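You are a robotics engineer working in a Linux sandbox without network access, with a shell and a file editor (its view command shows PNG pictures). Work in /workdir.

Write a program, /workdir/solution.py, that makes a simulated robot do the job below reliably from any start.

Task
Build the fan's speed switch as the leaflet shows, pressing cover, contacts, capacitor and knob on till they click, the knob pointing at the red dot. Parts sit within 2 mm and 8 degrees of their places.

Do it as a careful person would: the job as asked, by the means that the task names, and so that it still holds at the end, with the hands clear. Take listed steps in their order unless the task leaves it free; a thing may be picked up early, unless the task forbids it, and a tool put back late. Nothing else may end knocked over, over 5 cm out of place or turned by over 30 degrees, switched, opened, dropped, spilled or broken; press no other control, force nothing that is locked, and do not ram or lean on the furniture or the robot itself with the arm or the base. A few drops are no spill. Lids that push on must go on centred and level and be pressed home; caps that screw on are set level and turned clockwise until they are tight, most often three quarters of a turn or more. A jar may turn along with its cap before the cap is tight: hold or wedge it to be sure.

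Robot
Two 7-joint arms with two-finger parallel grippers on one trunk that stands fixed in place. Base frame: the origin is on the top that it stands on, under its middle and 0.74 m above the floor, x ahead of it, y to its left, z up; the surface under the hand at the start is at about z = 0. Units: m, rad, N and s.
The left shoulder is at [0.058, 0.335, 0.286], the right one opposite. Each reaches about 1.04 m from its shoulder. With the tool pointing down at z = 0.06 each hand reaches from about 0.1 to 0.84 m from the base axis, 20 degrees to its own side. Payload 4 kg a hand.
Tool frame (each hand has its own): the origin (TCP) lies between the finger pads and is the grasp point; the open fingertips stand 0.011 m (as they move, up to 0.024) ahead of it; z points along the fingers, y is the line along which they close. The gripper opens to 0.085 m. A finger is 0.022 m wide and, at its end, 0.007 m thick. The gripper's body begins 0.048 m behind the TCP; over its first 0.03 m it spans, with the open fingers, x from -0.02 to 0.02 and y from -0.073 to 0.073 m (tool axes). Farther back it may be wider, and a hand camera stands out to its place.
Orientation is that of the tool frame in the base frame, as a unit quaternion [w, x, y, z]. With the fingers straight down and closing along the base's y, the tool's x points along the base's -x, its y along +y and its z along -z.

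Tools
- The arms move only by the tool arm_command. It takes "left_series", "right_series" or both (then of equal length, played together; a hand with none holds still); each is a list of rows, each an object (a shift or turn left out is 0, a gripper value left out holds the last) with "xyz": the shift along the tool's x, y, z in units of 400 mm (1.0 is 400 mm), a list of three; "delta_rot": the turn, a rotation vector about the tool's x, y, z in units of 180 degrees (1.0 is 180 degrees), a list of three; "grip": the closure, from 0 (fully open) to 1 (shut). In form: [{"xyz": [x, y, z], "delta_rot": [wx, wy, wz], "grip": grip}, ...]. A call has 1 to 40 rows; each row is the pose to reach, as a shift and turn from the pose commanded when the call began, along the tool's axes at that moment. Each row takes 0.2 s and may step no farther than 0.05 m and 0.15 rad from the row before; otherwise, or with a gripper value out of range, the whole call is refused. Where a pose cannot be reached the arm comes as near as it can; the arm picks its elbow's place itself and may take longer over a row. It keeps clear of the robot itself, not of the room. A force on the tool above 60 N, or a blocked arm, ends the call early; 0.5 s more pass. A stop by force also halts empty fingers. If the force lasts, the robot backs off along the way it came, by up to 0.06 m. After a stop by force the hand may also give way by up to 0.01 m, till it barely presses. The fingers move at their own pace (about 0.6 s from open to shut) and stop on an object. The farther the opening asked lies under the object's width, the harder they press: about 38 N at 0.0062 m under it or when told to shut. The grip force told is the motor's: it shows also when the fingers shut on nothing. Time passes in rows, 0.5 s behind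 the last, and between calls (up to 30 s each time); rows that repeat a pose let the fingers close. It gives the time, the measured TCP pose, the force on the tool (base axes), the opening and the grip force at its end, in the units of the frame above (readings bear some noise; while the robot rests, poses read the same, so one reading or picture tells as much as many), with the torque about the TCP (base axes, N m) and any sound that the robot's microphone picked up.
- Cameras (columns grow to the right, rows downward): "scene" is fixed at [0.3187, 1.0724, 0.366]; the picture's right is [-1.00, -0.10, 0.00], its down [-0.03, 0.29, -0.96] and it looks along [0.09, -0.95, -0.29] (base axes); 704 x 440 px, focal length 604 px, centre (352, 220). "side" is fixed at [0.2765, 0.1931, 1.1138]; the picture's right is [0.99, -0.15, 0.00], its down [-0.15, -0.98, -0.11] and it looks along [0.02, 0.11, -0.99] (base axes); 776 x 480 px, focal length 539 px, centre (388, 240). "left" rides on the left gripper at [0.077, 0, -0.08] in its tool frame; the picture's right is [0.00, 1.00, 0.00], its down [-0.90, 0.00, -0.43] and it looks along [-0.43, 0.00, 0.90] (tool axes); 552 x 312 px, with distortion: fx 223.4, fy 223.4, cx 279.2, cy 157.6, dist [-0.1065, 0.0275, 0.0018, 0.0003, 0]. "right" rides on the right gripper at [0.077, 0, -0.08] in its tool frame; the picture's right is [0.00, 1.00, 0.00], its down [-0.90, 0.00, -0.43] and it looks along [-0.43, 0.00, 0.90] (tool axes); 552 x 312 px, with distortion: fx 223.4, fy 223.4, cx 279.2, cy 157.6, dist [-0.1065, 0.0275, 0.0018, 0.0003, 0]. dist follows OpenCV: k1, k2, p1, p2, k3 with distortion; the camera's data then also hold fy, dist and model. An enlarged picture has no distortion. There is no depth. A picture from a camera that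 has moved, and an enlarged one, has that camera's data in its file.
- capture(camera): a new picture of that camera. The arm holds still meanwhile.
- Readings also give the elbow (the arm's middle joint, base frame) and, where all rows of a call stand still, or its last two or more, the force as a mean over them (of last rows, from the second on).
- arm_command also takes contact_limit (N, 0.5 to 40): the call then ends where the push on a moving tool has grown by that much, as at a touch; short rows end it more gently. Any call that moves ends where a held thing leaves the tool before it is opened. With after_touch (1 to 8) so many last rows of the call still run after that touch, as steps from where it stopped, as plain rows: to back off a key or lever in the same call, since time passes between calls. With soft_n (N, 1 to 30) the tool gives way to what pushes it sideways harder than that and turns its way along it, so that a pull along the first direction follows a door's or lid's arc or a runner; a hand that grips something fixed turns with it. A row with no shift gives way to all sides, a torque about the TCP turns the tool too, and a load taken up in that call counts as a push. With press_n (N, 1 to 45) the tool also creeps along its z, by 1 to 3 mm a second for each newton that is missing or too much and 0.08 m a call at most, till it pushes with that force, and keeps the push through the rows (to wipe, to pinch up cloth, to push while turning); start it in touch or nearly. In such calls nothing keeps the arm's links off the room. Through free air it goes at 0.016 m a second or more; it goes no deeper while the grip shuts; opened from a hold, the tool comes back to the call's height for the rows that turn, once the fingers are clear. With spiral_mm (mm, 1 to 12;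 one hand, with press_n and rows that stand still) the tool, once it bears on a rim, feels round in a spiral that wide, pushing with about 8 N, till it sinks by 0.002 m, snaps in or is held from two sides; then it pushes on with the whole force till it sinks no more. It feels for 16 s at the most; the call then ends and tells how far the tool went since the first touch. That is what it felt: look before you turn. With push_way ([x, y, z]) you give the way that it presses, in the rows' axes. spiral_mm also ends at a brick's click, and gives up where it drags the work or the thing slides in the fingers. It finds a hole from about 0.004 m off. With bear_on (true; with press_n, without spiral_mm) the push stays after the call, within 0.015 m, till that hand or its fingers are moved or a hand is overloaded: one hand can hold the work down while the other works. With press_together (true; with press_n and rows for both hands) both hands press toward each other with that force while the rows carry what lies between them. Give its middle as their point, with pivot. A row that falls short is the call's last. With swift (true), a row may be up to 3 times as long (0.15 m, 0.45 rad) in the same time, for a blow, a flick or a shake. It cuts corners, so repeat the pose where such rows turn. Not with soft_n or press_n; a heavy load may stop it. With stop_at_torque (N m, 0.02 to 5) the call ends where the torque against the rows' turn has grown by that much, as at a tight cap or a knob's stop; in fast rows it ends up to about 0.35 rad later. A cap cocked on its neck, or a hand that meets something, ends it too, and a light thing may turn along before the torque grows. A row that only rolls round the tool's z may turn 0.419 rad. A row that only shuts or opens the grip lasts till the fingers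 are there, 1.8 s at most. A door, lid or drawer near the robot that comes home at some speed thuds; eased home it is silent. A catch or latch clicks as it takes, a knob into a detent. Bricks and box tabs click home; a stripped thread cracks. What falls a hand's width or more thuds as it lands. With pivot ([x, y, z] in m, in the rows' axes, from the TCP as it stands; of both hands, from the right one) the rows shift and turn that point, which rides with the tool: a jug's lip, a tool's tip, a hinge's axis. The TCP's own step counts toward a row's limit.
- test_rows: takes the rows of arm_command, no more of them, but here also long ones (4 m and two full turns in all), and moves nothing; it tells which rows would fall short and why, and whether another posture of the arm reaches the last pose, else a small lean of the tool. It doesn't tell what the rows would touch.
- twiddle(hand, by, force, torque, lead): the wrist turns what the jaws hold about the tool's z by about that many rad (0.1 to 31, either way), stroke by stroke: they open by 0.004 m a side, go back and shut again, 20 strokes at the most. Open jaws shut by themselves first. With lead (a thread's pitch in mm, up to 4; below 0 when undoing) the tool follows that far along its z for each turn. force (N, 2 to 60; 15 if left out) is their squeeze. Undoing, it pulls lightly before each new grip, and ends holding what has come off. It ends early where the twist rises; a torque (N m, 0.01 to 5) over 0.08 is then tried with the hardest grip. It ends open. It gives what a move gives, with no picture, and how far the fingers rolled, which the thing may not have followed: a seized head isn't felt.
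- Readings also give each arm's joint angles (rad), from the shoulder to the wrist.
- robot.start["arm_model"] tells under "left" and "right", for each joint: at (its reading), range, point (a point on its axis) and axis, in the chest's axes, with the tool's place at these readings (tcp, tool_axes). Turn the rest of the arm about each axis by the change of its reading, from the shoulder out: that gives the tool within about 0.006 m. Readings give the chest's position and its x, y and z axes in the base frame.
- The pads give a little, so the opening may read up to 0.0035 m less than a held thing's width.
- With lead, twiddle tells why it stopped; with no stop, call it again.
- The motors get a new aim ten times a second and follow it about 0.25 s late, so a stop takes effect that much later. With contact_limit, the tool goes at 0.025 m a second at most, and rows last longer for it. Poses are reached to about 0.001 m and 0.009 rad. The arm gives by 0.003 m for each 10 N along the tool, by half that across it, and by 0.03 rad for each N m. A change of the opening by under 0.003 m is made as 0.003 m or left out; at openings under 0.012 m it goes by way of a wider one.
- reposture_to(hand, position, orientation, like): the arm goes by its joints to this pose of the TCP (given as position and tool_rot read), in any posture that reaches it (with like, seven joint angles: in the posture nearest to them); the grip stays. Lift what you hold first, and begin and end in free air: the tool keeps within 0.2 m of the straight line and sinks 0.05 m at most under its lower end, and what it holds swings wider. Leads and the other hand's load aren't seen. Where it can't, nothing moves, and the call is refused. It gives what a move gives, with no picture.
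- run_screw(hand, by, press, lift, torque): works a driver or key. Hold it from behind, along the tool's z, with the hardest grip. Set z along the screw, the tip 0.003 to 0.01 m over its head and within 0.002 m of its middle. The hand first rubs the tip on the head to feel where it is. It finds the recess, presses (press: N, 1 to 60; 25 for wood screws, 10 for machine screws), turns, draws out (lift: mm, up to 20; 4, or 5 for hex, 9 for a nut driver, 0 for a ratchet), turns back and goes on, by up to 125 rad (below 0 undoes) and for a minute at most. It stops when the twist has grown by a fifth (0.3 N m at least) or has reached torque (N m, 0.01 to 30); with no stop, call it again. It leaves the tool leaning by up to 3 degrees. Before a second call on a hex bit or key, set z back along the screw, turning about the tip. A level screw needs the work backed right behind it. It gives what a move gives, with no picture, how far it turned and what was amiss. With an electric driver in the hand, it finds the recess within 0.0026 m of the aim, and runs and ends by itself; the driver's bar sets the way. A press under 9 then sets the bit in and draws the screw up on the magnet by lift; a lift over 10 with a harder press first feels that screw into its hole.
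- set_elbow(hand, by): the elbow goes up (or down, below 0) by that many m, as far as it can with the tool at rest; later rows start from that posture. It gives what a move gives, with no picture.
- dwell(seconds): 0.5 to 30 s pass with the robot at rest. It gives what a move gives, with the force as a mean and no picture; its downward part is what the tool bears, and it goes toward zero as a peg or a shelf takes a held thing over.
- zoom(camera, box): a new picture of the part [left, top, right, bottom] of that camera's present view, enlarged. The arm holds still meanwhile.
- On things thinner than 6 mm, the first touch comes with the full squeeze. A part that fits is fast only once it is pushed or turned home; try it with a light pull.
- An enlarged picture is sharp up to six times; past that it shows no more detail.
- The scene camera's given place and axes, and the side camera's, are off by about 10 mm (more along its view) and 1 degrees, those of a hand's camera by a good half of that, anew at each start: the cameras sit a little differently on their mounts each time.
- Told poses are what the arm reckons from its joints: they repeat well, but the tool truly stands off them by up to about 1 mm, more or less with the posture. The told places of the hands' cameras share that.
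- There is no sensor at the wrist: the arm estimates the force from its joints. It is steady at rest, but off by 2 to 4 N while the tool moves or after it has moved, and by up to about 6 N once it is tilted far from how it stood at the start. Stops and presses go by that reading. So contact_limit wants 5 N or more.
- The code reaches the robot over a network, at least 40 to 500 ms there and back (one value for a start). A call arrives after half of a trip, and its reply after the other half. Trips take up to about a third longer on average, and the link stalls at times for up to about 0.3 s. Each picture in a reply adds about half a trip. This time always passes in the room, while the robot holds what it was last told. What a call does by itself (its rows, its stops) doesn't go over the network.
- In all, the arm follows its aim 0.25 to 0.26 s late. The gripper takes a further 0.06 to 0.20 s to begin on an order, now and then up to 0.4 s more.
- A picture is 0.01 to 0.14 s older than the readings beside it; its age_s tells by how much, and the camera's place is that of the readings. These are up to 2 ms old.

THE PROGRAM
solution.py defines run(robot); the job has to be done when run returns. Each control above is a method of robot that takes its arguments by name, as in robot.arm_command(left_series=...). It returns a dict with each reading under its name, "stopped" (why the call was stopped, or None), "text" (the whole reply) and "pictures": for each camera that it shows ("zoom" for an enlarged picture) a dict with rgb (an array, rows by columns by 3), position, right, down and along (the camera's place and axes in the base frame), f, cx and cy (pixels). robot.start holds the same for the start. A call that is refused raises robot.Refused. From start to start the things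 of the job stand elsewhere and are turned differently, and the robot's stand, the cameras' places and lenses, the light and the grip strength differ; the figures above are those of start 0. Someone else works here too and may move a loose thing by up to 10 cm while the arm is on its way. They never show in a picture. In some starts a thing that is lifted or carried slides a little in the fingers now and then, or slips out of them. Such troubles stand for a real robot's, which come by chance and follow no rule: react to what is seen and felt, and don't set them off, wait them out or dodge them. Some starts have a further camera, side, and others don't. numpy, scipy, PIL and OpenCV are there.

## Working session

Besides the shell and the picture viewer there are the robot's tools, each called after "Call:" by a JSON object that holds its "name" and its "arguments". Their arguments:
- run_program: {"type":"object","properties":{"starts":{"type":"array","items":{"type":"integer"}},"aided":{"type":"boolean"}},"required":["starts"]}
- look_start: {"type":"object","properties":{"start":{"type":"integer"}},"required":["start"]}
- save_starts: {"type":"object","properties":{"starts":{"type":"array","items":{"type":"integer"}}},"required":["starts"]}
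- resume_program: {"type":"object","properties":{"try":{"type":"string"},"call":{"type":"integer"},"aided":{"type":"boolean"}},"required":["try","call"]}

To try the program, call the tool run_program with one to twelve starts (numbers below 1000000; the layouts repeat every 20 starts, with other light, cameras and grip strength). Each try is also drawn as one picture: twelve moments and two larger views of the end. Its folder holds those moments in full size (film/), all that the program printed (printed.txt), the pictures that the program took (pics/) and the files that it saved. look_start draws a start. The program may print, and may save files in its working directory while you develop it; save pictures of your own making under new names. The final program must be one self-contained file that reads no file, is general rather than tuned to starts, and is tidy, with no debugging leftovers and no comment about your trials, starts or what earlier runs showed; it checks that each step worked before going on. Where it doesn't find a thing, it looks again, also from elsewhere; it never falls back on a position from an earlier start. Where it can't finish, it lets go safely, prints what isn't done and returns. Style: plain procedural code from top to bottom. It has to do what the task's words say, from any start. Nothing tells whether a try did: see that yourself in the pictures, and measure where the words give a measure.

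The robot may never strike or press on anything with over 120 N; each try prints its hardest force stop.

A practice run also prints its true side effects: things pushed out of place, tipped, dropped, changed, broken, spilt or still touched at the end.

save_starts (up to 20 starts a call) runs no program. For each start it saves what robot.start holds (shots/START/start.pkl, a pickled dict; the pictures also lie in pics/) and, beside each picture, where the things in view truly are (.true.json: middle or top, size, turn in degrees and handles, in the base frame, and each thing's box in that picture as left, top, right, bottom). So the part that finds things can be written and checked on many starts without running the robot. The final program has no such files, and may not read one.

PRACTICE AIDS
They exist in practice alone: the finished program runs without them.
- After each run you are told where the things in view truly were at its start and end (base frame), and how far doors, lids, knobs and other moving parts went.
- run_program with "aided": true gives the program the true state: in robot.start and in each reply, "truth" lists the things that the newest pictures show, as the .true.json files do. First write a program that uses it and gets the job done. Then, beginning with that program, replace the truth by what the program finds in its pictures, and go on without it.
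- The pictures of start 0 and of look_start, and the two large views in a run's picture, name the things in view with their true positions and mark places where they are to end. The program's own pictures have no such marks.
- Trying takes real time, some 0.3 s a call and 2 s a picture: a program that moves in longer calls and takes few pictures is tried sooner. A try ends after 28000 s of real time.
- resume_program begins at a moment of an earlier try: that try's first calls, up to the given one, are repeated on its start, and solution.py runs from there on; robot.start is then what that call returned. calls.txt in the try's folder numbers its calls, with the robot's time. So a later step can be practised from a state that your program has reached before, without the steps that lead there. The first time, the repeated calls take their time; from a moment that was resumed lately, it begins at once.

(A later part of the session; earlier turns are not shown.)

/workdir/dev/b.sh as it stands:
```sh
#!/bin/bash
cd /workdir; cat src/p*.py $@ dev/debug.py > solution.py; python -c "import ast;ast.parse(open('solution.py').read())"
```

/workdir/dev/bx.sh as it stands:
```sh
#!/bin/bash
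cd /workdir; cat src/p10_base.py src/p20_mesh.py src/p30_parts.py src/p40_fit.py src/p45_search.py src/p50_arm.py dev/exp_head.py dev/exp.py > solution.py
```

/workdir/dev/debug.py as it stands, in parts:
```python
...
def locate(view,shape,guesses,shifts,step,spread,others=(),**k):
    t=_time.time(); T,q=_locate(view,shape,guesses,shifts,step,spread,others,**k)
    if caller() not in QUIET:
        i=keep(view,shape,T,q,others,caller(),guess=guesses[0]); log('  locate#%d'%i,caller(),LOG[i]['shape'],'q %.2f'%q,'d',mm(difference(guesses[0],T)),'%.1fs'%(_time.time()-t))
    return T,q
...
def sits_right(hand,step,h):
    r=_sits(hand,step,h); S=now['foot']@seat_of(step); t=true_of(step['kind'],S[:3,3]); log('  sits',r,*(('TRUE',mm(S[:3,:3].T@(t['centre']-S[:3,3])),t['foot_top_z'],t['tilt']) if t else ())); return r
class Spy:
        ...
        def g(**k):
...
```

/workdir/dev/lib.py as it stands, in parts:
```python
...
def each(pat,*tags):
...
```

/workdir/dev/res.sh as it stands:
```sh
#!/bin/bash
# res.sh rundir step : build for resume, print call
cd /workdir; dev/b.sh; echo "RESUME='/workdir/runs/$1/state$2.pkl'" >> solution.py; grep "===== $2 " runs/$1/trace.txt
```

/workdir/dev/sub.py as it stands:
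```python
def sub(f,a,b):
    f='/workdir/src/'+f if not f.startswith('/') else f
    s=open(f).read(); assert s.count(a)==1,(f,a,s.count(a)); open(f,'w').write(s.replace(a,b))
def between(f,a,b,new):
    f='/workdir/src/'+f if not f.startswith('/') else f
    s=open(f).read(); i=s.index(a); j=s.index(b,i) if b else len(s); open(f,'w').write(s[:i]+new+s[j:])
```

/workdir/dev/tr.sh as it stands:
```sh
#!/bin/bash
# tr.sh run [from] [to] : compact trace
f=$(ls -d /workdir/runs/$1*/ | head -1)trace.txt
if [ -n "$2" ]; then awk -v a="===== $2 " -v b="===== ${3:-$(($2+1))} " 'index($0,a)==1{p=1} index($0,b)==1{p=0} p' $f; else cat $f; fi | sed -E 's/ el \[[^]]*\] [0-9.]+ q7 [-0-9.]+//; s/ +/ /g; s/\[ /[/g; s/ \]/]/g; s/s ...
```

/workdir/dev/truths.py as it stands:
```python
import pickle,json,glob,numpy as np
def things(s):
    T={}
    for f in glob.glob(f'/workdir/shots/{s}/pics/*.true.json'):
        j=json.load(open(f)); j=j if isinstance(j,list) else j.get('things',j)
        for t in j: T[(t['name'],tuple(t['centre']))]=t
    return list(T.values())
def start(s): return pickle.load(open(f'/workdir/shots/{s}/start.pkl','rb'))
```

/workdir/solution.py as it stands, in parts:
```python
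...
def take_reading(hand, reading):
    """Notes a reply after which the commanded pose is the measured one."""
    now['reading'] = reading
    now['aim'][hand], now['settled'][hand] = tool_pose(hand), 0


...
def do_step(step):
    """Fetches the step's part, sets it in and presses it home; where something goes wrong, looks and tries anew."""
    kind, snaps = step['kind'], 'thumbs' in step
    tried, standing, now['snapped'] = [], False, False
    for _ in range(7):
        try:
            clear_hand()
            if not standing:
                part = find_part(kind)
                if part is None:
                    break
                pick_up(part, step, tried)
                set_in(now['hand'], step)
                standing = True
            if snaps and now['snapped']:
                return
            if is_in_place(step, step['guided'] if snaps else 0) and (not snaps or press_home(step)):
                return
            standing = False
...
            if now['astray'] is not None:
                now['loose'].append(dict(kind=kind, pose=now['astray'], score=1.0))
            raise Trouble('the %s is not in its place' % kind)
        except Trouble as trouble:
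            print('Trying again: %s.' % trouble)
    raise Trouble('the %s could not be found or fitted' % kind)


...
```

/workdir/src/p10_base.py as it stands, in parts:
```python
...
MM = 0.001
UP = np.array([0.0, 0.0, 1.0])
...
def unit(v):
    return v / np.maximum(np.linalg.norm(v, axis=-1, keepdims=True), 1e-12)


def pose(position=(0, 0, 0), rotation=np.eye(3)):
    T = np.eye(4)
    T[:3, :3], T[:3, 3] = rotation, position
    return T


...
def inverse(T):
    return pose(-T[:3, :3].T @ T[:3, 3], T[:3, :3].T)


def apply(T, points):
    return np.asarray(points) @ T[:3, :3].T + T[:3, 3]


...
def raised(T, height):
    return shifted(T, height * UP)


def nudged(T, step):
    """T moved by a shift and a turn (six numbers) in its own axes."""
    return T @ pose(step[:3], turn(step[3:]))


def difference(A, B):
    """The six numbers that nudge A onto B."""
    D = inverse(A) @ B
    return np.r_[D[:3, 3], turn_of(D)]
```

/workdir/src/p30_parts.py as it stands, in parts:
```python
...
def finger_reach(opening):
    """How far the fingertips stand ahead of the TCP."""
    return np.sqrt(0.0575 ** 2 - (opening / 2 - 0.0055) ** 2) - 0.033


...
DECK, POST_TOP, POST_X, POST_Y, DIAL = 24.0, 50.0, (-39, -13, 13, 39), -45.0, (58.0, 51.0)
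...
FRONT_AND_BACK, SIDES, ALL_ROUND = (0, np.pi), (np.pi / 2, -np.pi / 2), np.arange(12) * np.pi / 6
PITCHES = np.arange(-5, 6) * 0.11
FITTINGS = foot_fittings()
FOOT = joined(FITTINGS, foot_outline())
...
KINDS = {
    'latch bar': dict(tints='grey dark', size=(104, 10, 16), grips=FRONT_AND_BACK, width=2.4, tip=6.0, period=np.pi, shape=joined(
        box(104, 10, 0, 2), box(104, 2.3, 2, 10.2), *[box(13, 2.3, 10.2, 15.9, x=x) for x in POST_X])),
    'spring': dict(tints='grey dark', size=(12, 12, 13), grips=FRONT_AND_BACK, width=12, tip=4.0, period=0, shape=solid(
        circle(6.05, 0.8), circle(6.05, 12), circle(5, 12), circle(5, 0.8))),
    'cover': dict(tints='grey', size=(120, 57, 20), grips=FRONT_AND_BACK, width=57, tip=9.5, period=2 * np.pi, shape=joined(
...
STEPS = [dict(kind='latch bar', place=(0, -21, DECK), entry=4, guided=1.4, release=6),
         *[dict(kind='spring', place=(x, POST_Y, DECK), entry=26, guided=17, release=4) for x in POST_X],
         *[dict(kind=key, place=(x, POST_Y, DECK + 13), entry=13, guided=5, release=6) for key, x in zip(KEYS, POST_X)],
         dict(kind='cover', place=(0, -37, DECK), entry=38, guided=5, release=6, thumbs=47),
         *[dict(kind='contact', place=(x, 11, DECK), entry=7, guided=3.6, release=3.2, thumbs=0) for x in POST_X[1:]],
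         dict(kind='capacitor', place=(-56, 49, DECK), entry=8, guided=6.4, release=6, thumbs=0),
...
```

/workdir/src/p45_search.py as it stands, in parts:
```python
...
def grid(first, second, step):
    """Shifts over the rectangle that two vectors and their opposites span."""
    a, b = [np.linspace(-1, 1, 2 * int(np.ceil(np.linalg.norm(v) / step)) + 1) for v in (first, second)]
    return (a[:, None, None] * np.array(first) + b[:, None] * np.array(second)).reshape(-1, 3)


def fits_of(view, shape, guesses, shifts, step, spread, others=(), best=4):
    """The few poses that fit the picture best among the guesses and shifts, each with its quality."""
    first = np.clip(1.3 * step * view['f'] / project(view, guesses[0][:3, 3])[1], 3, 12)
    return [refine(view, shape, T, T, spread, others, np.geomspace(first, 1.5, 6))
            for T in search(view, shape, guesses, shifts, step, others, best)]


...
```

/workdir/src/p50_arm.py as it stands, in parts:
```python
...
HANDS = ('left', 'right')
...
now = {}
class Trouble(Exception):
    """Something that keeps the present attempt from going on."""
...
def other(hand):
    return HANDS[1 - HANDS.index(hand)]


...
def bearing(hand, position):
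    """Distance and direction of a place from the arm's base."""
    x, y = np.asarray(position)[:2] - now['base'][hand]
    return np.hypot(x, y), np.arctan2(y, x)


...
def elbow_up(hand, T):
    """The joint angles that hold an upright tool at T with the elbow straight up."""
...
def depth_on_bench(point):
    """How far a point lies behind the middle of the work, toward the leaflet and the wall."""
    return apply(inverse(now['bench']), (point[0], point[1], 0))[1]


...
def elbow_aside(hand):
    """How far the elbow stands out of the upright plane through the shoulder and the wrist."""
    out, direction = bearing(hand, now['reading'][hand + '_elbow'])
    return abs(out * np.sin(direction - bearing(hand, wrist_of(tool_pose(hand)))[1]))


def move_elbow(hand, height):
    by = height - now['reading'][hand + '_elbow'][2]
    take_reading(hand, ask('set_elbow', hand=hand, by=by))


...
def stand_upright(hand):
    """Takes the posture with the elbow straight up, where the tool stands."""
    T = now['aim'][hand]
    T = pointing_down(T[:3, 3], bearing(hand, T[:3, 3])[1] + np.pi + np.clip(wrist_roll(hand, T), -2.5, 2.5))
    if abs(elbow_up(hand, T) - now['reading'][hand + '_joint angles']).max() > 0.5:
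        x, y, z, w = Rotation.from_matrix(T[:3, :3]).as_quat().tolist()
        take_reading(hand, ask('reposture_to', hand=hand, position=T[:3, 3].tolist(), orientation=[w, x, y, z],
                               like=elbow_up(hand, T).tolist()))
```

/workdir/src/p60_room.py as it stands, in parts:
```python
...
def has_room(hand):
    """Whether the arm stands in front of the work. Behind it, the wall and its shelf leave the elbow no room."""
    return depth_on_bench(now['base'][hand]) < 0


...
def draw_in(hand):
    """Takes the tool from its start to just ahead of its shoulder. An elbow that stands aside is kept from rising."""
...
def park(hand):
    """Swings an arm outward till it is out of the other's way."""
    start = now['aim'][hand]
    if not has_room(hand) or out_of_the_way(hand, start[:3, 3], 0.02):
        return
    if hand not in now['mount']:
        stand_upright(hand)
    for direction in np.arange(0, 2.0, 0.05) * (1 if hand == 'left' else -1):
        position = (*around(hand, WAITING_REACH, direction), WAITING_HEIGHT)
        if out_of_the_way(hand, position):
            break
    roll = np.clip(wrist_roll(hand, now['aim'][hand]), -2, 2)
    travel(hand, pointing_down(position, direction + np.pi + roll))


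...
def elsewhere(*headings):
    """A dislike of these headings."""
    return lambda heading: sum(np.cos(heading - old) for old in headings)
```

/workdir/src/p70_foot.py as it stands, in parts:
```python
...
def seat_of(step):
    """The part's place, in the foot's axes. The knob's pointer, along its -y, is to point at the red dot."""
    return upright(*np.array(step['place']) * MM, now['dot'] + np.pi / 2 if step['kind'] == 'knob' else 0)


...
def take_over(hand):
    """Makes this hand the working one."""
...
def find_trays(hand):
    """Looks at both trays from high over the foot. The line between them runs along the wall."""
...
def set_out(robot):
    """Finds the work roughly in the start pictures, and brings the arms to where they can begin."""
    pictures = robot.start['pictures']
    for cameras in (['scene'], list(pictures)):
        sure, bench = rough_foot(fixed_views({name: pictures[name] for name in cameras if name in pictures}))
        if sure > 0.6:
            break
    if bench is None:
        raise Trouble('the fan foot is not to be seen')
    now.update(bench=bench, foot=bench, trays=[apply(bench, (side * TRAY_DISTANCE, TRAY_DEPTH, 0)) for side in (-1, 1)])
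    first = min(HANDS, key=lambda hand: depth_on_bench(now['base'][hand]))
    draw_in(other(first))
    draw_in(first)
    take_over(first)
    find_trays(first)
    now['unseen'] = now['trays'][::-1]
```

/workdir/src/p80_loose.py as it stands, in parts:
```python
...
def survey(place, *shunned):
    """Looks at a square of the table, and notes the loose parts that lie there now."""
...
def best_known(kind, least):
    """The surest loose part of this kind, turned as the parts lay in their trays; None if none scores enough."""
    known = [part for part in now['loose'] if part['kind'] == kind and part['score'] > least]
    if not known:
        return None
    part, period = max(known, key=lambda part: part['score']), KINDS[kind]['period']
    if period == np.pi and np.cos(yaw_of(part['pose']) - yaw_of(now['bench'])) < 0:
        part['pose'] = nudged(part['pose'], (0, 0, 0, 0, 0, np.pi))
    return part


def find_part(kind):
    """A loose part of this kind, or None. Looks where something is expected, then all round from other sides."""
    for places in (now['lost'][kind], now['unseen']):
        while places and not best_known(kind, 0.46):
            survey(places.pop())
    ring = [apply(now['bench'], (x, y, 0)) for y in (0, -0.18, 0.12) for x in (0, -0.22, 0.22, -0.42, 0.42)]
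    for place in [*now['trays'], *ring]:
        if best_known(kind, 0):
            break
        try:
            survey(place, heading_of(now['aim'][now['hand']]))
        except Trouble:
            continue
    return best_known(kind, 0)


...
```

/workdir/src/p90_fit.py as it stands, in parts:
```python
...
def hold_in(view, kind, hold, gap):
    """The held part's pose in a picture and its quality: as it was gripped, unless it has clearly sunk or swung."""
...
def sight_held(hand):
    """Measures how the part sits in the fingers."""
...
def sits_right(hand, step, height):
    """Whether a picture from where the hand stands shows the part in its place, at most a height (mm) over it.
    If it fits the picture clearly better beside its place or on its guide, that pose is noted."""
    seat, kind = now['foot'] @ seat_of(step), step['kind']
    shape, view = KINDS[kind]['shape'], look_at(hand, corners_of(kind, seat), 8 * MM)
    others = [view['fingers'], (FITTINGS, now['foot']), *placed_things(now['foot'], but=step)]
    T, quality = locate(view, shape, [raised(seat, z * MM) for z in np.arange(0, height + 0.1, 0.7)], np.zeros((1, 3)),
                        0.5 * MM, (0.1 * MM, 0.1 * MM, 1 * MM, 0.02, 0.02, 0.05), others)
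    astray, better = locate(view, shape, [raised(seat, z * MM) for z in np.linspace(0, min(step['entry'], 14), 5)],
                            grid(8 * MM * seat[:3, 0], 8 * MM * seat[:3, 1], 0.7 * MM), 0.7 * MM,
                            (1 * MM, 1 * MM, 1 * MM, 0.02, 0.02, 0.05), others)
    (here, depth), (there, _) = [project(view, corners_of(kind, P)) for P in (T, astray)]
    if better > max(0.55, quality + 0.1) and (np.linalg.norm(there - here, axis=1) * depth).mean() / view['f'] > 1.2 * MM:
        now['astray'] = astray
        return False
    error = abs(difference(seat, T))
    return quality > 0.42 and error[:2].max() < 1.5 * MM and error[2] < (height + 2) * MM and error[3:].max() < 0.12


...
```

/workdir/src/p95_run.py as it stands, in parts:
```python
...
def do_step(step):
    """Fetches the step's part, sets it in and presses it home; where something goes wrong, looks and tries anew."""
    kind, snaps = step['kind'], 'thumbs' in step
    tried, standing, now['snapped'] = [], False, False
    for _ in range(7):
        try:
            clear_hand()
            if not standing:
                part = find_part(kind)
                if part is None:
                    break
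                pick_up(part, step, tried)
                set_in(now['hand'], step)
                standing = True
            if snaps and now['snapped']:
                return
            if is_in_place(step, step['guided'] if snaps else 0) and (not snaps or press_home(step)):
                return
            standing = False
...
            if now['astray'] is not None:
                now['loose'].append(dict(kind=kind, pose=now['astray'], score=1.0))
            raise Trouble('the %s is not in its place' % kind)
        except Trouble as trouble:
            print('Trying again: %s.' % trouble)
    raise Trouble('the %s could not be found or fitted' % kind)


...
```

```bash
cd /workdir && cat > /tmp/e2.py <<'E'
import sys; sys.path.insert(0,'/workdir/dev')
from sub import *
between('p90_fit.py','def hold_in(','def sight_held(','''def hold_in(view, kind, hold, gap):
    """The held part's pose in a picture and its quality. The more it has sunk or swung, the better it has to fit."""
    shape, tool = KINDS[kind]['shape'], view['tool']
    gripped, pad = tool @ hold, tool @ pose((0, 0, finger_reach(gap) - 5 * MM))
    fits = []
    for sunk, swings, spread in ((0, 0, 0.05 * MM), (1.2 * MM, 0, 0.6 * MM), (4 * MM, 10, 1 * MM)):
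        guesses = [nudged(pad, (0, 0, 0, 0, 0.03 * k, 0)) @ inverse(pad) @ gripped for k in range(-swings, swings + 1)]
        shifts = grid(0.6 * MM * tool[:3, 0], 0.5 * MM * tool[:3, 1], 0.6 * MM)
        shifts = np.concatenate([shifts - z * UP for z in np.arange(0, 2 * sunk + 1e-6, 0.6 * MM)])
        turns = abs(hold[:3, :3].T) @ (0.02, 0.03 if swings else 0.003, 0.02)
        fits += fits_of(view, shape, guesses, shifts, 0.6 * MM, np.r_[0.5 * MM, 0.5 * MM, spread, turns], [view['fingers']])

    def merit(fit):
        change = difference(gripped, fit[0])
        swing = abs((hold[:3, :3] @ change[3:])[1])
        return fit[1] - min(0.13, 0.04 * np.linalg.norm(change[:3]) / MM) - min(0.15, swing)
    return max(fits, key=merit)


''')
E
cp src/p90_fit.py /tmp/p90_old.py; python /tmp/e2.py; cat > dev/t_held2.py <<'E'
exec(open('/workdir/dev/lib.py').read())
import collections,re
OUT={}
for d in sorted(sum([glob.glob('/workdir/runs/'+p+'/') for p in sys.argv[1].split()],[])):
    idx=[]
    for ln in open(d+'trace.txt'):
        m=re.match(r'  locate#(\d+) hold_in',ln)
        if m: idx.append(int(m[1]))
        if ln.startswith('  out') and len(idx)>=2: OUT[d.split('/')[-2],idx[-2]]=np.array(re.findall(r'-?\d+\.\d*',ln)[:3],float); idx=[]
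R=[]; last=None
for r,i,l in each(sys.argv[1],'hold_in'):
    if last==(r,i-1): continue
    last=(r,i); v=l['view']; k=l['name']; tool=v['tool']; G=l['guess']; ref=None
    if r=='025_start421' and i>118: continue
    for dz,dp in ((0,0),(3,0),(5,0),(2,.12))[:int(sys.argv[2])]:
        pad=tool@pose((0,0,finger_reach(v['opening'])-5*MM))
        B=nudged(pad,(0,0,0,0,dp,0))@inverse(pad)@raised(G,dz*MM)
        t=time.time(); T,q=hold_in(v,k,inverse(tool)@B,v['opening']); t=time.time()-t
        if ref is None: ref=T; d=difference(l['T'],T)
        else: d=difference(ref,T)
        X=G[:3,:3].T@tool[:3,0]; X[2]=0; X=unit(X); o=OUT.get((r,i))
        R.append((k.split()[-1],dz,dp,r,i,q,l['q'],d[:3]@X*1e3,d[2]*1e3,np.linalg.norm(d[3:5]),np.nan if o is None else o@X,t))
pickle.dump(R,open('/tmp/h2.pkl','wb'))
for dz,dp in ((0,0),(3,0),(5,0),(2,.12))[:int(sys.argv[2])]:
    print('---',dz,dp)
    for k in ('bar','spring','key','cover','contact','capacitor','knob'):
        v=[x for x in R if x[:3]==(k,dz,dp)]; g=np.array([x[5:] for x in v])
        if dz==0:
            print(k,len(v),'q',np.percentile(g[:,0],[0,50]),'dx %.2f+-%.2f dz %.2f+-%.2f tilt max %.3f'%(g[:,2].mean(),g[:,2].std(),g[:,3].mean(),g[:,3].std(),g[:,4].max()),'err old rms %.2f new rms %.2f'%(np.sqrt(np.nanmean(g[:,5]**2)),np.sqrt(np.nanmean((g[:,5]+g[:,2])**2))),'t %.2f'%g[:,6].mean())
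            for x in v:
                if abs(x[8])>2.2 or x[9]>.06 or abs(x[7])>1.5: print('     ',x[3],x[4],np.array(x[5:11]))
        else: print(k,'found',((abs(g[:,3])<1.2)&(abs(g[:,2])<1)&(g[:,4]<.06)).sum(),'of',len(v),'worst dx %.1f'%abs(g[:,2]).max(),'q min %.2f'%g[:,0].min())
E
OMP_NUM_THREADS=1 timeout 570 python dev/t_held2.py '024* 025*' 4
```

```text
--- 0 0
bar 11 q [0.729 0.773] dx -0.06+-0.10 dz -0.35+-0.57 tilt max 0.010 err old rms 0.34 new rms 0.32 t 0.13
spring 45 q [0.523 0.606] dx -0.13+-0.45 dz -0.12+-0.34 tilt max 0.028 err old rms 0.42 new rms 0.59 t 0.15
key 44 q [0.688 0.845] dx -0.46+-0.26 dz -0.79+-0.44 tilt max 0.016 err old rms 0.55 new rms 0.25 t 0.15
cover 11 q [0.81  0.919] dx -0.14+-0.15 dz -0.57+-0.33 tilt max 0.013 err old rms 0.50 new rms 0.34 t 0.17
contact 32 q [0.617 0.736] dx -0.04+-0.36 dz -0.21+-0.43 tilt max 0.025 err old rms 0.43 new rms 0.52 t 0.12
capacitor 11 q [0.687 0.816] dx -0.16+-0.12 dz -0.31+-0.49 tilt max 0.009 err old rms 0.58 new rms 0.69 t 0.10
knob 10 q [0.668 0.726] dx -0.39+-0.29 dz -0.53+-0.55 tilt max 0.009 err old rms 0.72 new rms 0.34 t 0.16
--- 3 0
bar found 0 of 11 worst dx 1.0 q min 0.66
spring found 26 of 45 worst dx 1.8 q min 0.47
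key found 44 of 44 worst dx 0.2 q min 0.69
cover found 11 of 11 worst dx 0.2 q min 0.81
contact found 31 of 32 worst dx 1.3 q min 0.58
capacitor found 11 of 11 worst dx 0.3 q min 0.67
knob found 10 of 10 worst dx 0.7 q min 0.69
--- 5 0
bar found 4 of 11 worst dx 1.1 q min 0.64
spring found 19 of 45 worst dx 1.5 q min 0.47
key found 44 of 44 worst dx 0.3 q min 0.68
cover found 11 of 11 worst dx 0.2 q min 0.81
contact found 31 of 32 worst dx 0.8 q min 0.61
capacitor found 11 of 11 worst dx 0.3 q min 0.68
knob found 10 of 10 worst dx 0.8 q min 0.70
--- 2 0.12
bar found 0 of 11 worst dx 2.3 q min 0.63
spring found 1 of 45 worst dx 2.3 q min 0.44
key found 44 of 44 worst dx 0.3 q min 0.68
cover found 11 of 11 worst dx 0.1 q min 0.81
contact found 20 of 32 worst dx 3.0 q min 0.44
capacitor found 4 of 11 worst dx 2.8 q min 0.58
knob found 10 of 10 worst dx 0.8 q min 0.67
```

```bash
cd /workdir && cat > /tmp/e3.py <<'E'
import sys; sys.path.insert(0,'/workdir/dev')
from sub import *
sub('p90_fit.py','''    astray, better = locate(view, shape, [raised(seat, z * MM) for z in np.linspace(0, min(step['entry'], 14), 5)],
                            grid(8 * MM * seat[:3, 0], 8 * MM * seat[:3, 1], 0.7 * MM), 0.7 * MM,
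                            (1 * MM, 1 * MM, 1 * MM, 0.02, 0.02, 0.05), others)
''','''    guesses = [raised(seat, z * MM) for z in np.linspace(0, min(step['entry'], 14), 5)]
    guesses += [nudged(guesses[2], (0, 0, 0, *tilt * axis, 0)) for axis in np.eye(2) for tilt in TILTS]
    astray, better = locate(view, shape, guesses, grid(8 * MM * seat[:3, 0], 8 * MM * seat[:3, 1], 0.7 * MM), 0.7 * MM,
                            (1 * MM, 1 * MM, 1 * MM, 0.04, 0.04, 0.05), others)
''')
sub('p90_fit.py',"If it fits the picture clearly better beside its place or on its guide, that pose is noted.","If it fits the picture clearly better beside its place, on its guide or tilted, that pose is noted.")
sub('p30_parts.py',"PITCHES = np.arange(-5, 6) * 0.11\n","PITCHES, TILTS = np.arange(-5, 6) * 0.11, (-0.4, -0.28, -0.16, 0.16, 0.28, 0.4)\n")
sub('p95_run.py',"""            now['lost'][kind].append(apply(now['foot'], seat_of(step)[:3, 3]))
            if now['astray'] is not None:
                now['loose'].append(dict(kind=kind, pose=now['astray'], score=1.0))
""","""            if now['astray'] is None:
                now['lost'][kind].append(apply(now['foot'], seat_of(step)[:3, 3]))
            else:
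                now['loose'].append(dict(kind=kind, pose=now['astray'], score=1.0))
""")
sub('p80_loose.py',"""    for places in (now['lost'][kind], now['unseen']):
        while places and not best_known(kind, 0.46):
            survey(places.pop())
""","""    while now['lost'][kind] or (now['unseen'] and not best_known(kind, 0.46)):
        survey((now['lost'][kind] or now['unseen']).pop())
""")
sub('p80_loose.py',"""    part, period = max(known, key=lambda part: part['score']), KINDS[kind]['period']
    if period == np.pi and""","""    part = max(known, key=lambda part: part['score'] + (part['pose'][2, 3] > DECK / 2 * MM))
    if KINDS[kind]['period'] == np.pi and""")
sub('p80_loose.py','''"""The surest loose part of this kind, turned as the parts lay in their trays; None if none scores enough."""''','''"""The surest loose part of this kind, or first one that lies on the foot; None if none scores enough."""''')
sub('p60_room.py',"""            move_elbow(hand, height)
    if not has_room(hand):
        move_elbow(hand, 0.625)
""","""            move_elbow(hand, height)
""")
sub('p60_room.py','''    """Swings an arm outward till it is out of the other's way."""
    start = now['aim'][hand]
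    if not''','''    """Swings an arm outward till it is out of the other's way. One that has no room only lifts its elbow."""
    start = now['aim'][hand]
    if not has_room(hand) and elbow_aside(hand) > 0.08:
        move_elbow(hand, 0.625)
    if not''')
sub('p70_foot.py',"""    first = min(HANDS, key=lambda hand: depth_on_bench(now['base'][hand]))
    draw_in(other(first))
    draw_in(first)
    take_over(first)
    find_trays(first)
""","""    first = min(HANDS, key=lambda hand: bearing(hand, bench[:3, 3])[0])
    draw_in(other(first))
    draw_in(first)
    now['hand'] = first
    take_over(first)
    find_trays(first)
    park(other(first))
""")
sub('p50_arm.py',"""                               like=elbow_up(hand, T).tolist()))
""","""                               like=elbow_up(hand, T).tolist()))
        if now['reading']['stopped']:
            raise Trouble('the %s elbow could not be raised' % hand)
""")
E
python /tmp/e3.py; cat dev/t_sits.py; grep -n "" runs/025_start421/calls.txt | sed -n 275,300p | cut -c1-110; cat dev/t_rough.py 2>/dev/null; ls dev
```

```text
exec(open('/workdir/dev/lib.py').read())
import collections
R=collections.defaultdict(list)
ims=[]
for r,i,l in each(sys.argv[1],'sits_right'):
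    if i>118: continue
    v=l['view']; k=l['name']; seat=l['guess']; st=[s for s in STEPS if s['kind']==k][0]; sh=l['shape']; o=l['others']
    h=st['guided'] if 'thumbs' in st else 0
    T,q=locate(v,sh,[raised(seat,z*MM) for z in np.arange(0,h+.1,.7)],np.zeros((1,3)),.5*MM,(0.1*MM,0.1*MM,1*MM,.02,.02,.05),o)
    e=difference(seat,T)
    gs=[nudged(seat,(0,0,z*MM,0,0,0)) for z in np.linspace(0,min(st['entry'],14),5)]
    T2,q2=locate(v,sh,gs,grid(8*MM*seat[:3,0],8*MM*seat[:3,1],.7*MM),.7*MM,(1*MM,1*MM,1*MM,.02,.02,.05),o)
    (a,d),(b,_)=[project(v,corners_of(k,P)) for P in (T,T2)]; away=(np.linalg.norm(a-b,axis=1)*d/v['f']).mean()*1e3
    R['key' if 'key' in k else k].append((q,q2-q if away>2 else 0,away,e[2]*1e3,r[-2:],i,difference(seat,T2)[:3]*1e3))
for k,v in R.items():
    print(k,len(v),'lowq',[(x[4],x[5],round(x[0],2)) for x in sorted(v,key=lambda x:x[0])[:5]],'z',np.percentile([x[3] for x in v],[0,50,100]).round(1))
    print('     gain',[(x[4],x[5],'%.2f+%.2f'%x[:2],x[6].round(1).tolist()) for x in sorted(v,key=lambda x:-x[1])[:4] if x[1]>0])
275:275 405.4 s arm_command
276:276 407.1 s arm_command
277:277 408.7 s arm_command
278:278 410.3 s arm_command
279:279 411.9 s arm_command
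280:280 413.4 s arm_command
281:281 415.4 s arm_command
282:282 415.5 s zoom
283:283 416.2 s test_rows
284:284 419.6 s arm_command
285:285 422.2 s arm_command
286:286 424.8 s arm_command
287:287 426.1 s set_elbow
288:288 426.2 s zoom
289:289 426.5 s zoom
290:290 427.1 s test_rows
291:291 428.1 s arm_command
292:292 428.3 s zoom
293:293 428.6 s zoom
294:294 429.1 s test_rows
295:295 431.4 s arm_command
296:296 431.6 s zoom
297:297 435.6 s arm_command
298:298 435.7 s zoom
299:299 437.3 s arm_command
300:300 440.4 s arm_command
__pycache__
b.sh
b1.sh
boot.py
bx.sh
cal0.npy
cal1.npy
debug.py
exp.py
exp_head.py
fit_finger.py
fit_foot.py
fit_foot2.py
fit_key.py
fit_parts.py
footfit.pkl
geo.py
kin_test.py
lib.py
logm.py
m.png
m2.png
mont.py
outs.py
ov.py
res.sh
scenes0.png
scenes1.png
show.py
stage1.py
stage2.py
sub.py
t_bal.py
t_find.py
t_gain.py
t_geo.py
t_held.py
t_held2.py
t_out.py
t_reach.py
t_sits.py
t_swing.py
tint.py
tr.sh
truths.py
x_lib0.py
xl.py
```

```bash
cd /workdir && cat > dev/t_sits.py <<'E'
exec(open('/workdir/dev/lib.py').read())
import collections
R=collections.defaultdict(list); last=None; C=[]; _l=locate
def locate(v,s,g,sh,st,sp,o):
    r=_l(v,s,g,sh,st,sp,l['others']); C.append(r); return r
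for r,i,l in each(sys.argv[1],'sits_right'):
    if last==(r,i-1): continue
    last=(r,i); v=l['view']; k=l['name']; seat=l['guess']; st=[s for s in STEPS if s['kind']==k][0]
    look_at=lambda *a:v; seat_of=lambda s:np.eye(4); now.update(foot=seat,placed=[],astray=None); C.clear()
    t=time.time(); ok=sits_right('left',st,st['guided'] if 'thumbs' in st else 0); t=time.time()-t
    R[k.split()[-1]].append((ok,C[0][1],t))
    if not ok or r=='025_start421' and i>99: print(r,i,k,ok,'%.2f %.2f'%(C[0][1],C[1][1]),now['astray'] is not None,difference(seat,C[1][0])*1e3)
for k,v in R.items(): v=np.array(v); print(k,len(v),v[:,0].sum(),np.percentile(v[:,1],[0,5,50]),v[:,2].mean())
E
OMP_NUM_THREADS=1 timeout 570 python dev/t_sits.py '024* 025*'
```

```text
024_start419 103 contact False 0.49 0.83 True [ -1.343   0.652   2.334 -10.43    4.461  -0.492]
025_start421 100 contact False 0.40 0.63 True [   0.177   -0.392    3.793 -429.188   -1.923   -1.933]
025_start421 103 contact False 0.44 0.58 True [  -0.068   -0.574    2.936 -424.35    15.686   -1.935]
025_start421 106 contact False 0.28 0.47 False [ -0.425  -0.339   6.678 -11.47  -22.779  -6.913]
025_start421 109 contact False 0.36 0.55 True [  -0.172    0.596    3.314 -289.065   -8.9      6.176]
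025_start421 112 contact False 0.37 0.55 False [  -0.137    0.604    3.328 -291.613   -7.718    5.071]
bar 11 11.0 [0.7   0.701 0.739] 0.09328844330527565
spring 44 44.0 [0.476 0.502 0.635] 0.10695297067815607
key 84 84.0 [0.531 0.673 0.814] 0.1758433665548052
cover 21 21.0 [0.79  0.82  0.873] 0.40508138565790086
contact 63 57.0 [0.283 0.403 0.786] 0.21030315520271423
capacitor 20 20.0 [0.76  0.761 0.865] 0.23009097576141357
knob 20 20.0 [0.654 0.668 0.733] 0.27313755750656127
```

```bash
cd /workdir && dev/res.sh 025_start421 10 && sed -i "s/tried, standing, now\['snapped'\] = \[\], False, False/tried, standing, now['snapped'] = [], len(now['placed'])==10, False/" solution.py && cat >> solution.py <<'E'
_b2=begin
def begin(robot):
    _b2(robot); take_reading('left',robot.start)
    now['loose']=[p for p in now['loose'] if not(p['kind']=='contact' and p['pose'][1,3]<-.36)]
STEPS=STEPS[:12]
E
grep -c "len(now\['placed'\])==10" solution.py
```

```text
===== 10 contact t 360.5 call 243
1
```

Call:
{"name": "resume_program", "arguments": {"try": "025_start421", "call": 281, "aided": true}}

```text
start 421: the program ran to its end; ended at 645 s after 186 calls; force stops 0; side effects: none; picture: runs/026_start421/film.png
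truly, at the start (base frame, m): weighted fan foot middle [0.232, -0.088, 0.025], turned -101.0 degrees; key spring middle [0.155, 0.219, 0.011], turned -88.0 degrees; red switch key middle [0.219, 0.133, 0.017], turned -88.0 degrees; key spring middle [0.156, 0.175, 0.011], turned -88.0 degrees; white switch key middle [0.217, 0.221, 0.017], turned -88.0 degrees; key spring middle [0.157, 0.131, 0.011], turned -88.0 degrees; yellow switch key middle [0.221, 0.089, 0.017], turned -88.0 degrees; key spring middle [0.159, 0.087, 0.011], turned -88.0 degrees; blue switch key middle [0.218, 0.177, 0.017], turned -88.0 degrees; latch bar middle [0.291, 0.158, 0.012], turned -88.0 degrees; contact block middle [0.168, -0.269, 0.016], turned -90.0 degrees; contact block middle [0.168, -0.325, 0.016], turned -90.0 degrees; contact block middle [0.168, -0.381, 0.016], turned -90.0 degrees; switch cover middle [0.3, -0.325, 0.014], turned -90.0 degrees; capacitor middle [0.224, -0.281, 0.019], turned -90.0 degrees; timer knob middle [0.224, -0.369, 0.013], turned -90.0 degrees
truly, at the end (base frame, m): weighted fan foot middle [0.232, -0.088, 0.025], turned -101.0 degrees; key spring middle [0.181, -0.119, 0.031], turned -126.0 degrees; red switch key middle [0.196, -0.042, 0.05], turned -101.0 degrees; white switch key middle [0.191, -0.068, 0.05], turned -101.0 degrees; yellow switch key middle [0.186, -0.093, 0.05], turned -101.0 degrees; blue switch key middle [0.181, -0.119, 0.05], turned -101.0 degrees; latch bar middle [0.213, -0.085, 0.032], turned -101.0 degrees; contact block middle [0.166, -0.269, 0.016], turned -92.0 degrees; contact block middle [0.165, -0.325, 0.016], turned -92.0 degrees; contact block middle [0.249, -0.079, 0.036], turned -101.0 degrees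; switch cover middle [0.197, -0.082, 0.034], turned -100.0 degrees; capacitor middle [0.224, -0.281, 0.019], turned -90.0 degrees; timer knob middle [0.224, -0.369, 0.013], turned -90.0 degrees; contact tray middle [0.24, -0.325, 0.006], turned -90.0 degrees; switch leaflet middle [0.529, -0.075, 0.133], turned -85.0 degrees
Trying again: the contact is not in its place.
Trying again: the contact is not where it was.
Trying again: the contact could not be brought over its place.
Trying again: the contact could not be brought over its place.
Trying again: the contact could not be brought over its place.
Trying again: the contact could not be brought over its place.
Trying again: the contact could not be brought over its place.
Stopped: the contact could not be found or fitted. Not done: contact, contact.
```

```bash
cd /workdir && dev/tr.sh 026_start421 10 11 | cut -c1-300 | head -42
```

```text
===== 10 contact t 415.4 call 0
 locate#0 sits_right contact q 0.37 d [-0. 0. 4.1 -4.2 -22.8 -18.6] 0.1s
 locate#1 sits_right contact q 0.51 d [-0.5 -0.7 6.7 -9.6 -27.1 -9.3] 0.1s
 sits False TRUE [-0.8 4.5 12.4] [0.023, 0.048] 56
 send l go_over 10 gap 0.0850 to [252.7 -71.9 100.] err [-0.3 -0.7 -0.7] F [2.1, -0.5, 2.1] op 0.0848 t 419.6
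 send l go_over 10 gap 0.0850 to [264. -74.9 100.] err [0.9 0.6 0.1] F [1.5, 0.6, 1.4] op 0.0848 t 422.2
 send l go_over 10 gap 0.0850 to [275.4 -78. 100.] err [-0.1 -0.1 0.1] F [2.3, 1.3, 0.9] op 0.0848 t 424.8
 set_elbow 0.09999999999999998 [1.323, 0.618, 0.363, 1.763, -0.291, 0.812, -0.632] [0.1261, 0.093, 0.627] None 426.0
 locate#2 sight_foot FITTINGS q 0.81 d [-0.4 0.1 0.2 0.1 -0.2 -3.7] 0.1s
 locate#3 sits_right contact q 0.34 d [-0. 0. 1.2 -11. -15.7 10.9] 0.1s
 locate#4 sits_right contact q 0.50 d [-0.2 1.4 2.8 -217.6 -7.9 3.] 0.1s
 sits False TRUE [-0.5 4.3 12.3] [0.023, 0.048] 56
 send l go_over 2 gap 0.0850 to [275.6 -77.6 100.] err [-0.6 0.8 0.] F [2.0, 0.4, 0.0] op 0.0848 t 428.0
 locate#5 sight_foot FITTINGS q 0.83 d [-0.2 -0.1 0.2 0.1 -0.1 0.2] 0.1s
 locate#6 sits_right contact q 0.37 d [-0. 0. 1.3 -13.8 -15. 10.8] 0.1s
 locate#7 sits_right contact q 0.55 d [-0.2 0.8 3.3 -285.8 -7.3 6.8] 0.1s
 sits False TRUE [-0.3 4.5 12.1] [0.023, 0.048] 56
!!! TROUBLE do_step the contact is not in its place
 choose pick_up left cost 1.8 gap 24 lean [0.07 0.39] rolls [0.75 0.89] 0.6s
 send l pick_up 5 gap 0.0240 to [258.6 -79.5 100.] err [0.7 -0.9 0.2] F [1.9, -0.5, 1.8] op 0.024 t 430.5
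 locate#8 sight_part contact q 0.36 d [0.1 4.2 -0. -0. -0. 15.6] 0.1s
!!! TROUBLE sight_part the contact is not where it was
 send l go_over 5 gap 0.0850 to [276.3 -77.4 170.] err [-0.2 -0.2 -0.4] F [1.5, -0.9, 0.1] op 0.0853 t 432.8
 mosaic#9 [246.3 -77.4 27.2]
 parts [] 0.1s
 odd truth [('contact block', [0.25, -0.078, 0.036], [0.023, 0.048], -100.0, 56)]
 choose pick_up left cost 0.7 gap 24 lean [0. -0.] rolls [1.38 0.95] 0.7s
 send l pick_up 8 gap 0.0240 to [165.5 -269.8 100.] err [-0.1 -0.3 -1.3] F [3.3, 1.2, 1.3] op 0.0243 t 436.9
 locate#10 sight_part contact q 0.73 d [-1. 1.3 0.1 0. 0. 10.4] 0.1s
 send l pick_up 16 cl10 to [166.8 -268.8 38.1] err [0.2 0.4 -0.6] F [2.6, -0.3, 1.2] op 0.0243 t 441.0
 locate#11 sight_part contact q 0.68 d [-0. -0.5 0.3 0.1 -0. 1.3] 0.1s
 send l pick_up 2 gap 0.0000 to [166.8 -268.8 38.1] err [0.2 0.4 -0.5] F [2.5, -0.2, 1.2] op 0.0119 t 442.6
 send l hover 12 to [246.2 -77.6 108.6] err [0. 0.8 -0.3] F [0.1, -1.8, 2.0] op 0.0119 t 445.7
 locate#12 sight_foot FITTINGS q 0.76 d [0.3 -0. 0. 0.1 -0. 0.3] 0.1s
 send l hover 11 cl10 to [246.1 -77.9 69.5] err [0.1 -0.4 8.2] F [1.6, 0.4, 2.2] op 0.0119 ["TOUCH row 11] t 448.8
 send l lift_clear 5 to [246.1 -77.9 108.6] err [0.4 -0.5 0.3] F [2.2, 1.9, -1.2] op 0.0119 t 450.4
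 hold [1.3 -0.2 0.] [-7.3 0. -1.5] TRUE [1. -0.5 0.3] 0
 send l hover 2 to [244.8 -78. 108.6] err [0.2 0.6 -0.4] F [3.1, 1.0, -0.6] op 0.0119 t 451.7
 locate#13 sight_foot FITTINGS q 0.75 d [-0.2 0.1 0.1 0. -0.1 -0.6] 0.1s
 send l hover 11 cl10 to [244.9 -77.9 69.6] err [-0.5 -0.2 7.9] F [2.9, 0.8, 3.0] op 0.0119 ["TOUCH row 11] t 454.7
 send l lift_clear 5 to [244.9 -77.9 108.6] err [-0.4 -0.2 -0.3] F [1.7, -1.1, 1.0] op 0.0119 t 456.4
 hold [-0. 0.1 -0.] [-4.8 0.5 -9.2] TRUE [-0.1 0.3 -0.3] 0
```

```bash
cd /workdir && python - <<'E'
import sys; sys.path.insert(0,'/workdir/dev')
from sub import *
sub('p60_room.py',"sum(np.cos(heading - old) for old in headings)","sum((1 + np.cos(heading - old)) ** 2 / 2 for old in headings)")
E
cat > dev/res421.sh <<'X'
dev/res.sh 025_start421 10 && sed -i "s/tried, standing, now\['snapped'\] = \[\], False, False/tried, standing, now['snapped'] = [], len(now['placed'])==10, False/" solution.py && cat >> solution.py <<'E'
_b2=begin
def begin(robot):
    _b2(robot); take_reading('left',robot.start)
    now['loose']=[p for p in now['loose'] if not(p['kind']=='contact' and p['pose'][1,3]<-.36)]
STEPS=STEPS[:11]
parts_amiss=lambda:[]
E
X
bash dev/res421.sh; grep " 385.6" runs/025_start421/calls.txt
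```

```text
===== 10 contact t 360.5 call 243
259 385.6 s arm_command
```

Call:
{"name": "resume_program", "arguments": {"try": "025_start421", "call": 259, "aided": true}}

```text
start 421: the program ran to its end; ended at 443 s after 43 calls; force stops 0; side effects: none; picture: runs/027_start421/film.png
truly, at the start (base frame, m): weighted fan foot middle [0.232, -0.088, 0.025], turned -101.0 degrees; key spring middle [0.155, 0.219, 0.011], turned -88.0 degrees; red switch key middle [0.219, 0.133, 0.017], turned -88.0 degrees; key spring middle [0.156, 0.175, 0.011], turned -88.0 degrees; white switch key middle [0.217, 0.221, 0.017], turned -88.0 degrees; key spring middle [0.157, 0.131, 0.011], turned -88.0 degrees; yellow switch key middle [0.221, 0.089, 0.017], turned -88.0 degrees; key spring middle [0.159, 0.087, 0.011], turned -88.0 degrees; blue switch key middle [0.218, 0.177, 0.017], turned -88.0 degrees; latch bar middle [0.291, 0.158, 0.012], turned -88.0 degrees; contact block middle [0.168, -0.269, 0.016], turned -90.0 degrees; contact block middle [0.168, -0.325, 0.016], turned -90.0 degrees; contact block middle [0.168, -0.381, 0.016], turned -90.0 degrees; switch cover middle [0.3, -0.325, 0.014], turned -90.0 degrees; capacitor middle [0.224, -0.281, 0.019], turned -90.0 degrees; timer knob middle [0.224, -0.369, 0.013], turned -90.0 degrees
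truly, at the end (base frame, m): weighted fan foot middle [0.232, -0.088, 0.025], turned -101.0 degrees; key spring middle [0.181, -0.119, 0.031], turned -126.0 degrees; red switch key middle [0.196, -0.042, 0.05], turned -101.0 degrees; white switch key middle [0.191, -0.068, 0.05], turned -101.0 degrees; yellow switch key middle [0.186, -0.093, 0.05], turned -101.0 degrees; blue switch key middle [0.181, -0.119, 0.05], turned -101.0 degrees; latch bar middle [0.213, -0.085, 0.032], turned -101.0 degrees; contact block middle [0.168, -0.269, 0.016], turned -90.0 degrees; contact block middle [0.168, -0.325, 0.016], turned -90.0 degrees; contact block middle [0.246, -0.078, 0.036], turned -100.0 degrees; switch cover middle [0.197, -0.082, 0.034], turned -100.0 degrees; capacitor middle [0.224, -0.281, 0.019], turned -90.0 degrees; timer knob middle [0.224, -0.369, 0.013], turned -90.0 degrees; key tray middle [0.229, 0.156, 0.006], turned -88.0 degrees; contact tray middle [0.24, -0.325, 0.006], turned -90.0 degrees; switch leaflet middle [0.529, -0.075, 0.133], turned -85.0 degrees
Trying again: the contact is not in its place.
The speed switch is built.
```

```bash
cd /workdir && dev/tr.sh 027_start421 10 11 | cut -c1-300 | head -62
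```

```text
===== 10 contact t 385.6 call 0
 locate#0 sits_right contact q 0.42 d [0. 0. 1.2 -3.1 -14. 9.5] 0.1s
 locate#1 sits_right contact q 0.66 d [-0.2 -1. 4.4 -496.8 -8.5 -1.7] 0.1s
 sits False TRUE [0.1 4.7 13.4] [0.024, 0.051] 31
 send l go_over 7 gap 0.0850 to [243.5 -79.3 100.1] err [0.4 0.2 -0.4] F [1.4, -0.5, 1.5] op 0.0853 t 388.4
 send l go_over 6 gap 0.0850 to [234.1 -78.8 100.1] err [-0.6 -0.2 -0.4] F [1.9, 0.0, 0.3] op 0.0853 t 390.2
 send l go_over 6 gap 0.0850 to [224.7 -78.4 100.] err [-0.2 -0.4 0.8] F [1.4, 0.3, -0.5] op 0.0853 t 392.0
 set_elbow 0.09999999999999998 [0.997, 0.609, -0.215, 1.773, 0.08, 0.817, 0.951] [0.195, 0.1319, 0.6321] None 393.2
 send l go_over 6 gap 0.0850 to [215.4 -78. 100.] err [-0.1 0.4 0.] F [2.5, -0.1, 0.6] op 0.0853 t 395.1
 locate#2 sight_foot FITTINGS q 0.75 d [0.1 -0.1 -0.3 -0. -0. -2.1] 0.1s
 locate#3 sits_right contact q 0.26 d [0. -0. 2.4 -4.8 6. 3.8] 0.1s
 locate#4 sits_right contact q 0.65 d [0.1 -1.2 3.5 -450.2 24.4 -4.2] 0.1s
 sits False TRUE [0. 4.7 13.8] [0.024, 0.051] 31
 send l go_over 12 gap 0.0850 to [225.3 -67.8 100.] err [-0.7 -0.5 -0.5] F [1.5, 1.0, 1.4] op 0.0853 t 399.0
 send l go_over 12 gap 0.0850 to [235.4 -57.9 100.] err [0. -0.2 0.4] F [2.5, -0.4, 1.3] op 0.0853 t 402.0
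 send l go_over 12 gap 0.0850 to [245.4 -48.1 100.] err [0.5 -0. 0.1] F [2.7, -0.7, -0.3] op 0.0853 t 405.1
 set_elbow 0.09999999999999998 [1.34, 0.546, 0.325, 1.902, -0.251, 0.73, -2.248] [0.1161, 0.1169, 0.6438] None 406.9
 locate#5 sight_foot FITTINGS q 0.74 d [-0.6 -0.2 0.3 0.3 -0. -0.1] 0.1s
 locate#6 sits_right contact q 0.16 d [0. -0. 3.6 9.9 3.3 2.] 0.1s
 locate#7 sits_right contact q 0.37 d [7.9 4. 3.3 16.9 -406.3 -2.6] 0.1s
 sits False TRUE [0.6 4.9 13.4] [0.024, 0.051] 31
!!! TROUBLE do_step the contact is not in its place
 choose pick_up left cost 1.0 gap 24 lean [0.11 0.44] rolls [0.74 0.95] 0.5s
 send l pick_up 6 gap 0.0240 to [251. -61.5 100.2] err [-0.2 0.6 -0.1] F [1.5, 0.0, 1.5] op 0.0243 t 409.6
 send l pick_up 5 gap 0.0240 to [255. -71.6 100.1] err [-0.1 -0.3 -0.6] F [0.6, 1.2, 0.8] op 0.0243 t 411.2
 set_elbow 0.09999999999999998 [0.927, 0.723, -0.075, 1.573, -0.183, 1.087, -1.173] [0.2312, 0.1109, 0.6019] None 412.1
 send l pick_up 5 gap 0.0240 to [258.8 -81.6 100.] err [0.8 -0.3 0.] F [1.3, 0.6, 1.0] op 0.0243 t 413.8
 locate#8 sight_part contact q 0.54 d [-0.7 0.2 0.1 0. -0. -12.4] 0.1s
 send l pick_up 12 cl10 to [259.2 -80.9 57.8] err [-0.9 0.1 -0.4] F [2.7, -1.2, 3.9] op 0.0243 t 417.1
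 locate#9 sight_part contact q 0.60 d [-0.2 0.2 0. 0. -0.1 -1.6] 0.1s
 send l pick_up 2 gap 0.0000 to [259.2 -80.9 57.8] err [-0.8 0. -0.1] F [2.9, -1.1, 4.3] op 0.0119 t 418.8
 send l hover 5 to [259.2 -80.9 108.9] err [-0.7 0.5 0.1] F [1.7, 0.1, -1.4] op 0.0119 t 420.4
 send l hover 5 to [244.6 -77.3 108.9] err [-0.1 -0.3 0.3] F [2.1, 0.4, -0.2] op 0.0119 t 422.0
 locate#10 sight_foot FITTINGS q 0.80 d [0.3 0.3 -0. 0. -0. -1.] 0.1s
 send l hover 11 cl10 to [244.8 -77.8 69.3] err [-0.1 -0. 0.2] F [1.8, 0.4, 2.1] op 0.0119 t 425.1
 hold [0.1 -0.8 0.4] [9.6 -12.7 4.2] TRUE [-0.4 0.2 0.8] 6
 locate#11 sight_foot FITTINGS q 0.84 d [-0.1 -0.1 0.4 0.1 -0.2 -0.5] 0.1s
 send l set_in 8 cl10 to [244.1 -78. 57.5] err [2. 0.6 2.2] F [0.9, 0.8, 2.8] op 0.0119 ["TOUCH row 8] t 428.0
 out [-0.9 1.8 1.7 0.6 -3.1 -1.6] True False
 out [-0.9 1.8 1.7 0.6 -3.1 -1.6] True False
 send l let_go 2 gap 0.0151 to [244.1 -78. 59.7] err [2. 0.6 -0.1] F [0.7, 0.7, 2.1] op 0.0149 t 429.2
 send l lift_clear 6 to [244.1 -78. 100.] err [1.6 0.7 -0.3] F [1.2, 0.4, -0.2] op 0.0149 t 431.0
 locate#12 sits_right contact q 0.84 d [-0. 0. 2.3 -7.8 -1.3 5.7] 0.1s
 locate#13 sits_right contact q 0.84 d [-0.1 -0.1 2.3 -11.8 2.3 5.6] 0.1s
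 sits True TRUE [0.2 0.6 13.] [0.025, 0.049] 0
 choose press_home left cost 0.3 gap 0 lean [0. 0.] rolls [0.95] 0.4s
 send l press_home 4 gap 0.0000 to [245.5 -77.7 100.] err [-0.3 0.1 -0.2] F [1.5, -0.4, 0.5] op 0.0 t 433.4
 locate#14 sight_foot FITTINGS q 0.79 d [-0. 0.2 0.1 0. -0. 0.5] 0.1s
 send l press_home 14 cl7 to [245.6 -77.7 64.2] err [0.5 -0.4 9.2] F [3.3, 1.1, 4.0] op 0.0 ["TOUCH row 12] t 436.7
 send l press_home 5 {'press_n': 16} to [245.6 -77.7 73.4] err [0.5 -0.2 -0.3] F [3.5, 1.2, 16.1] op 0.0 t 438.3
 send l press_home 5 {'press_n': 26} to [245.3 -75.8 65.] err [1. -2.6 7.8] F [3.0, 2.1, 27.2] op 0.0 t 440.0
 send l press_home 5 {'press_n': 36} to [244.9 -74.9 59.2] err [1.2 -2.9 12.6] F [2.0, 3.7, 39.4] op 0.0 ['heard: snap'] t 441.6
 send l lift_clear 6 to [244.1 -72.7 100.] err [0. -0.6 1.] F [2.7, 0.0, 0.2] op 0.0 t 443.4
real 88 s
```

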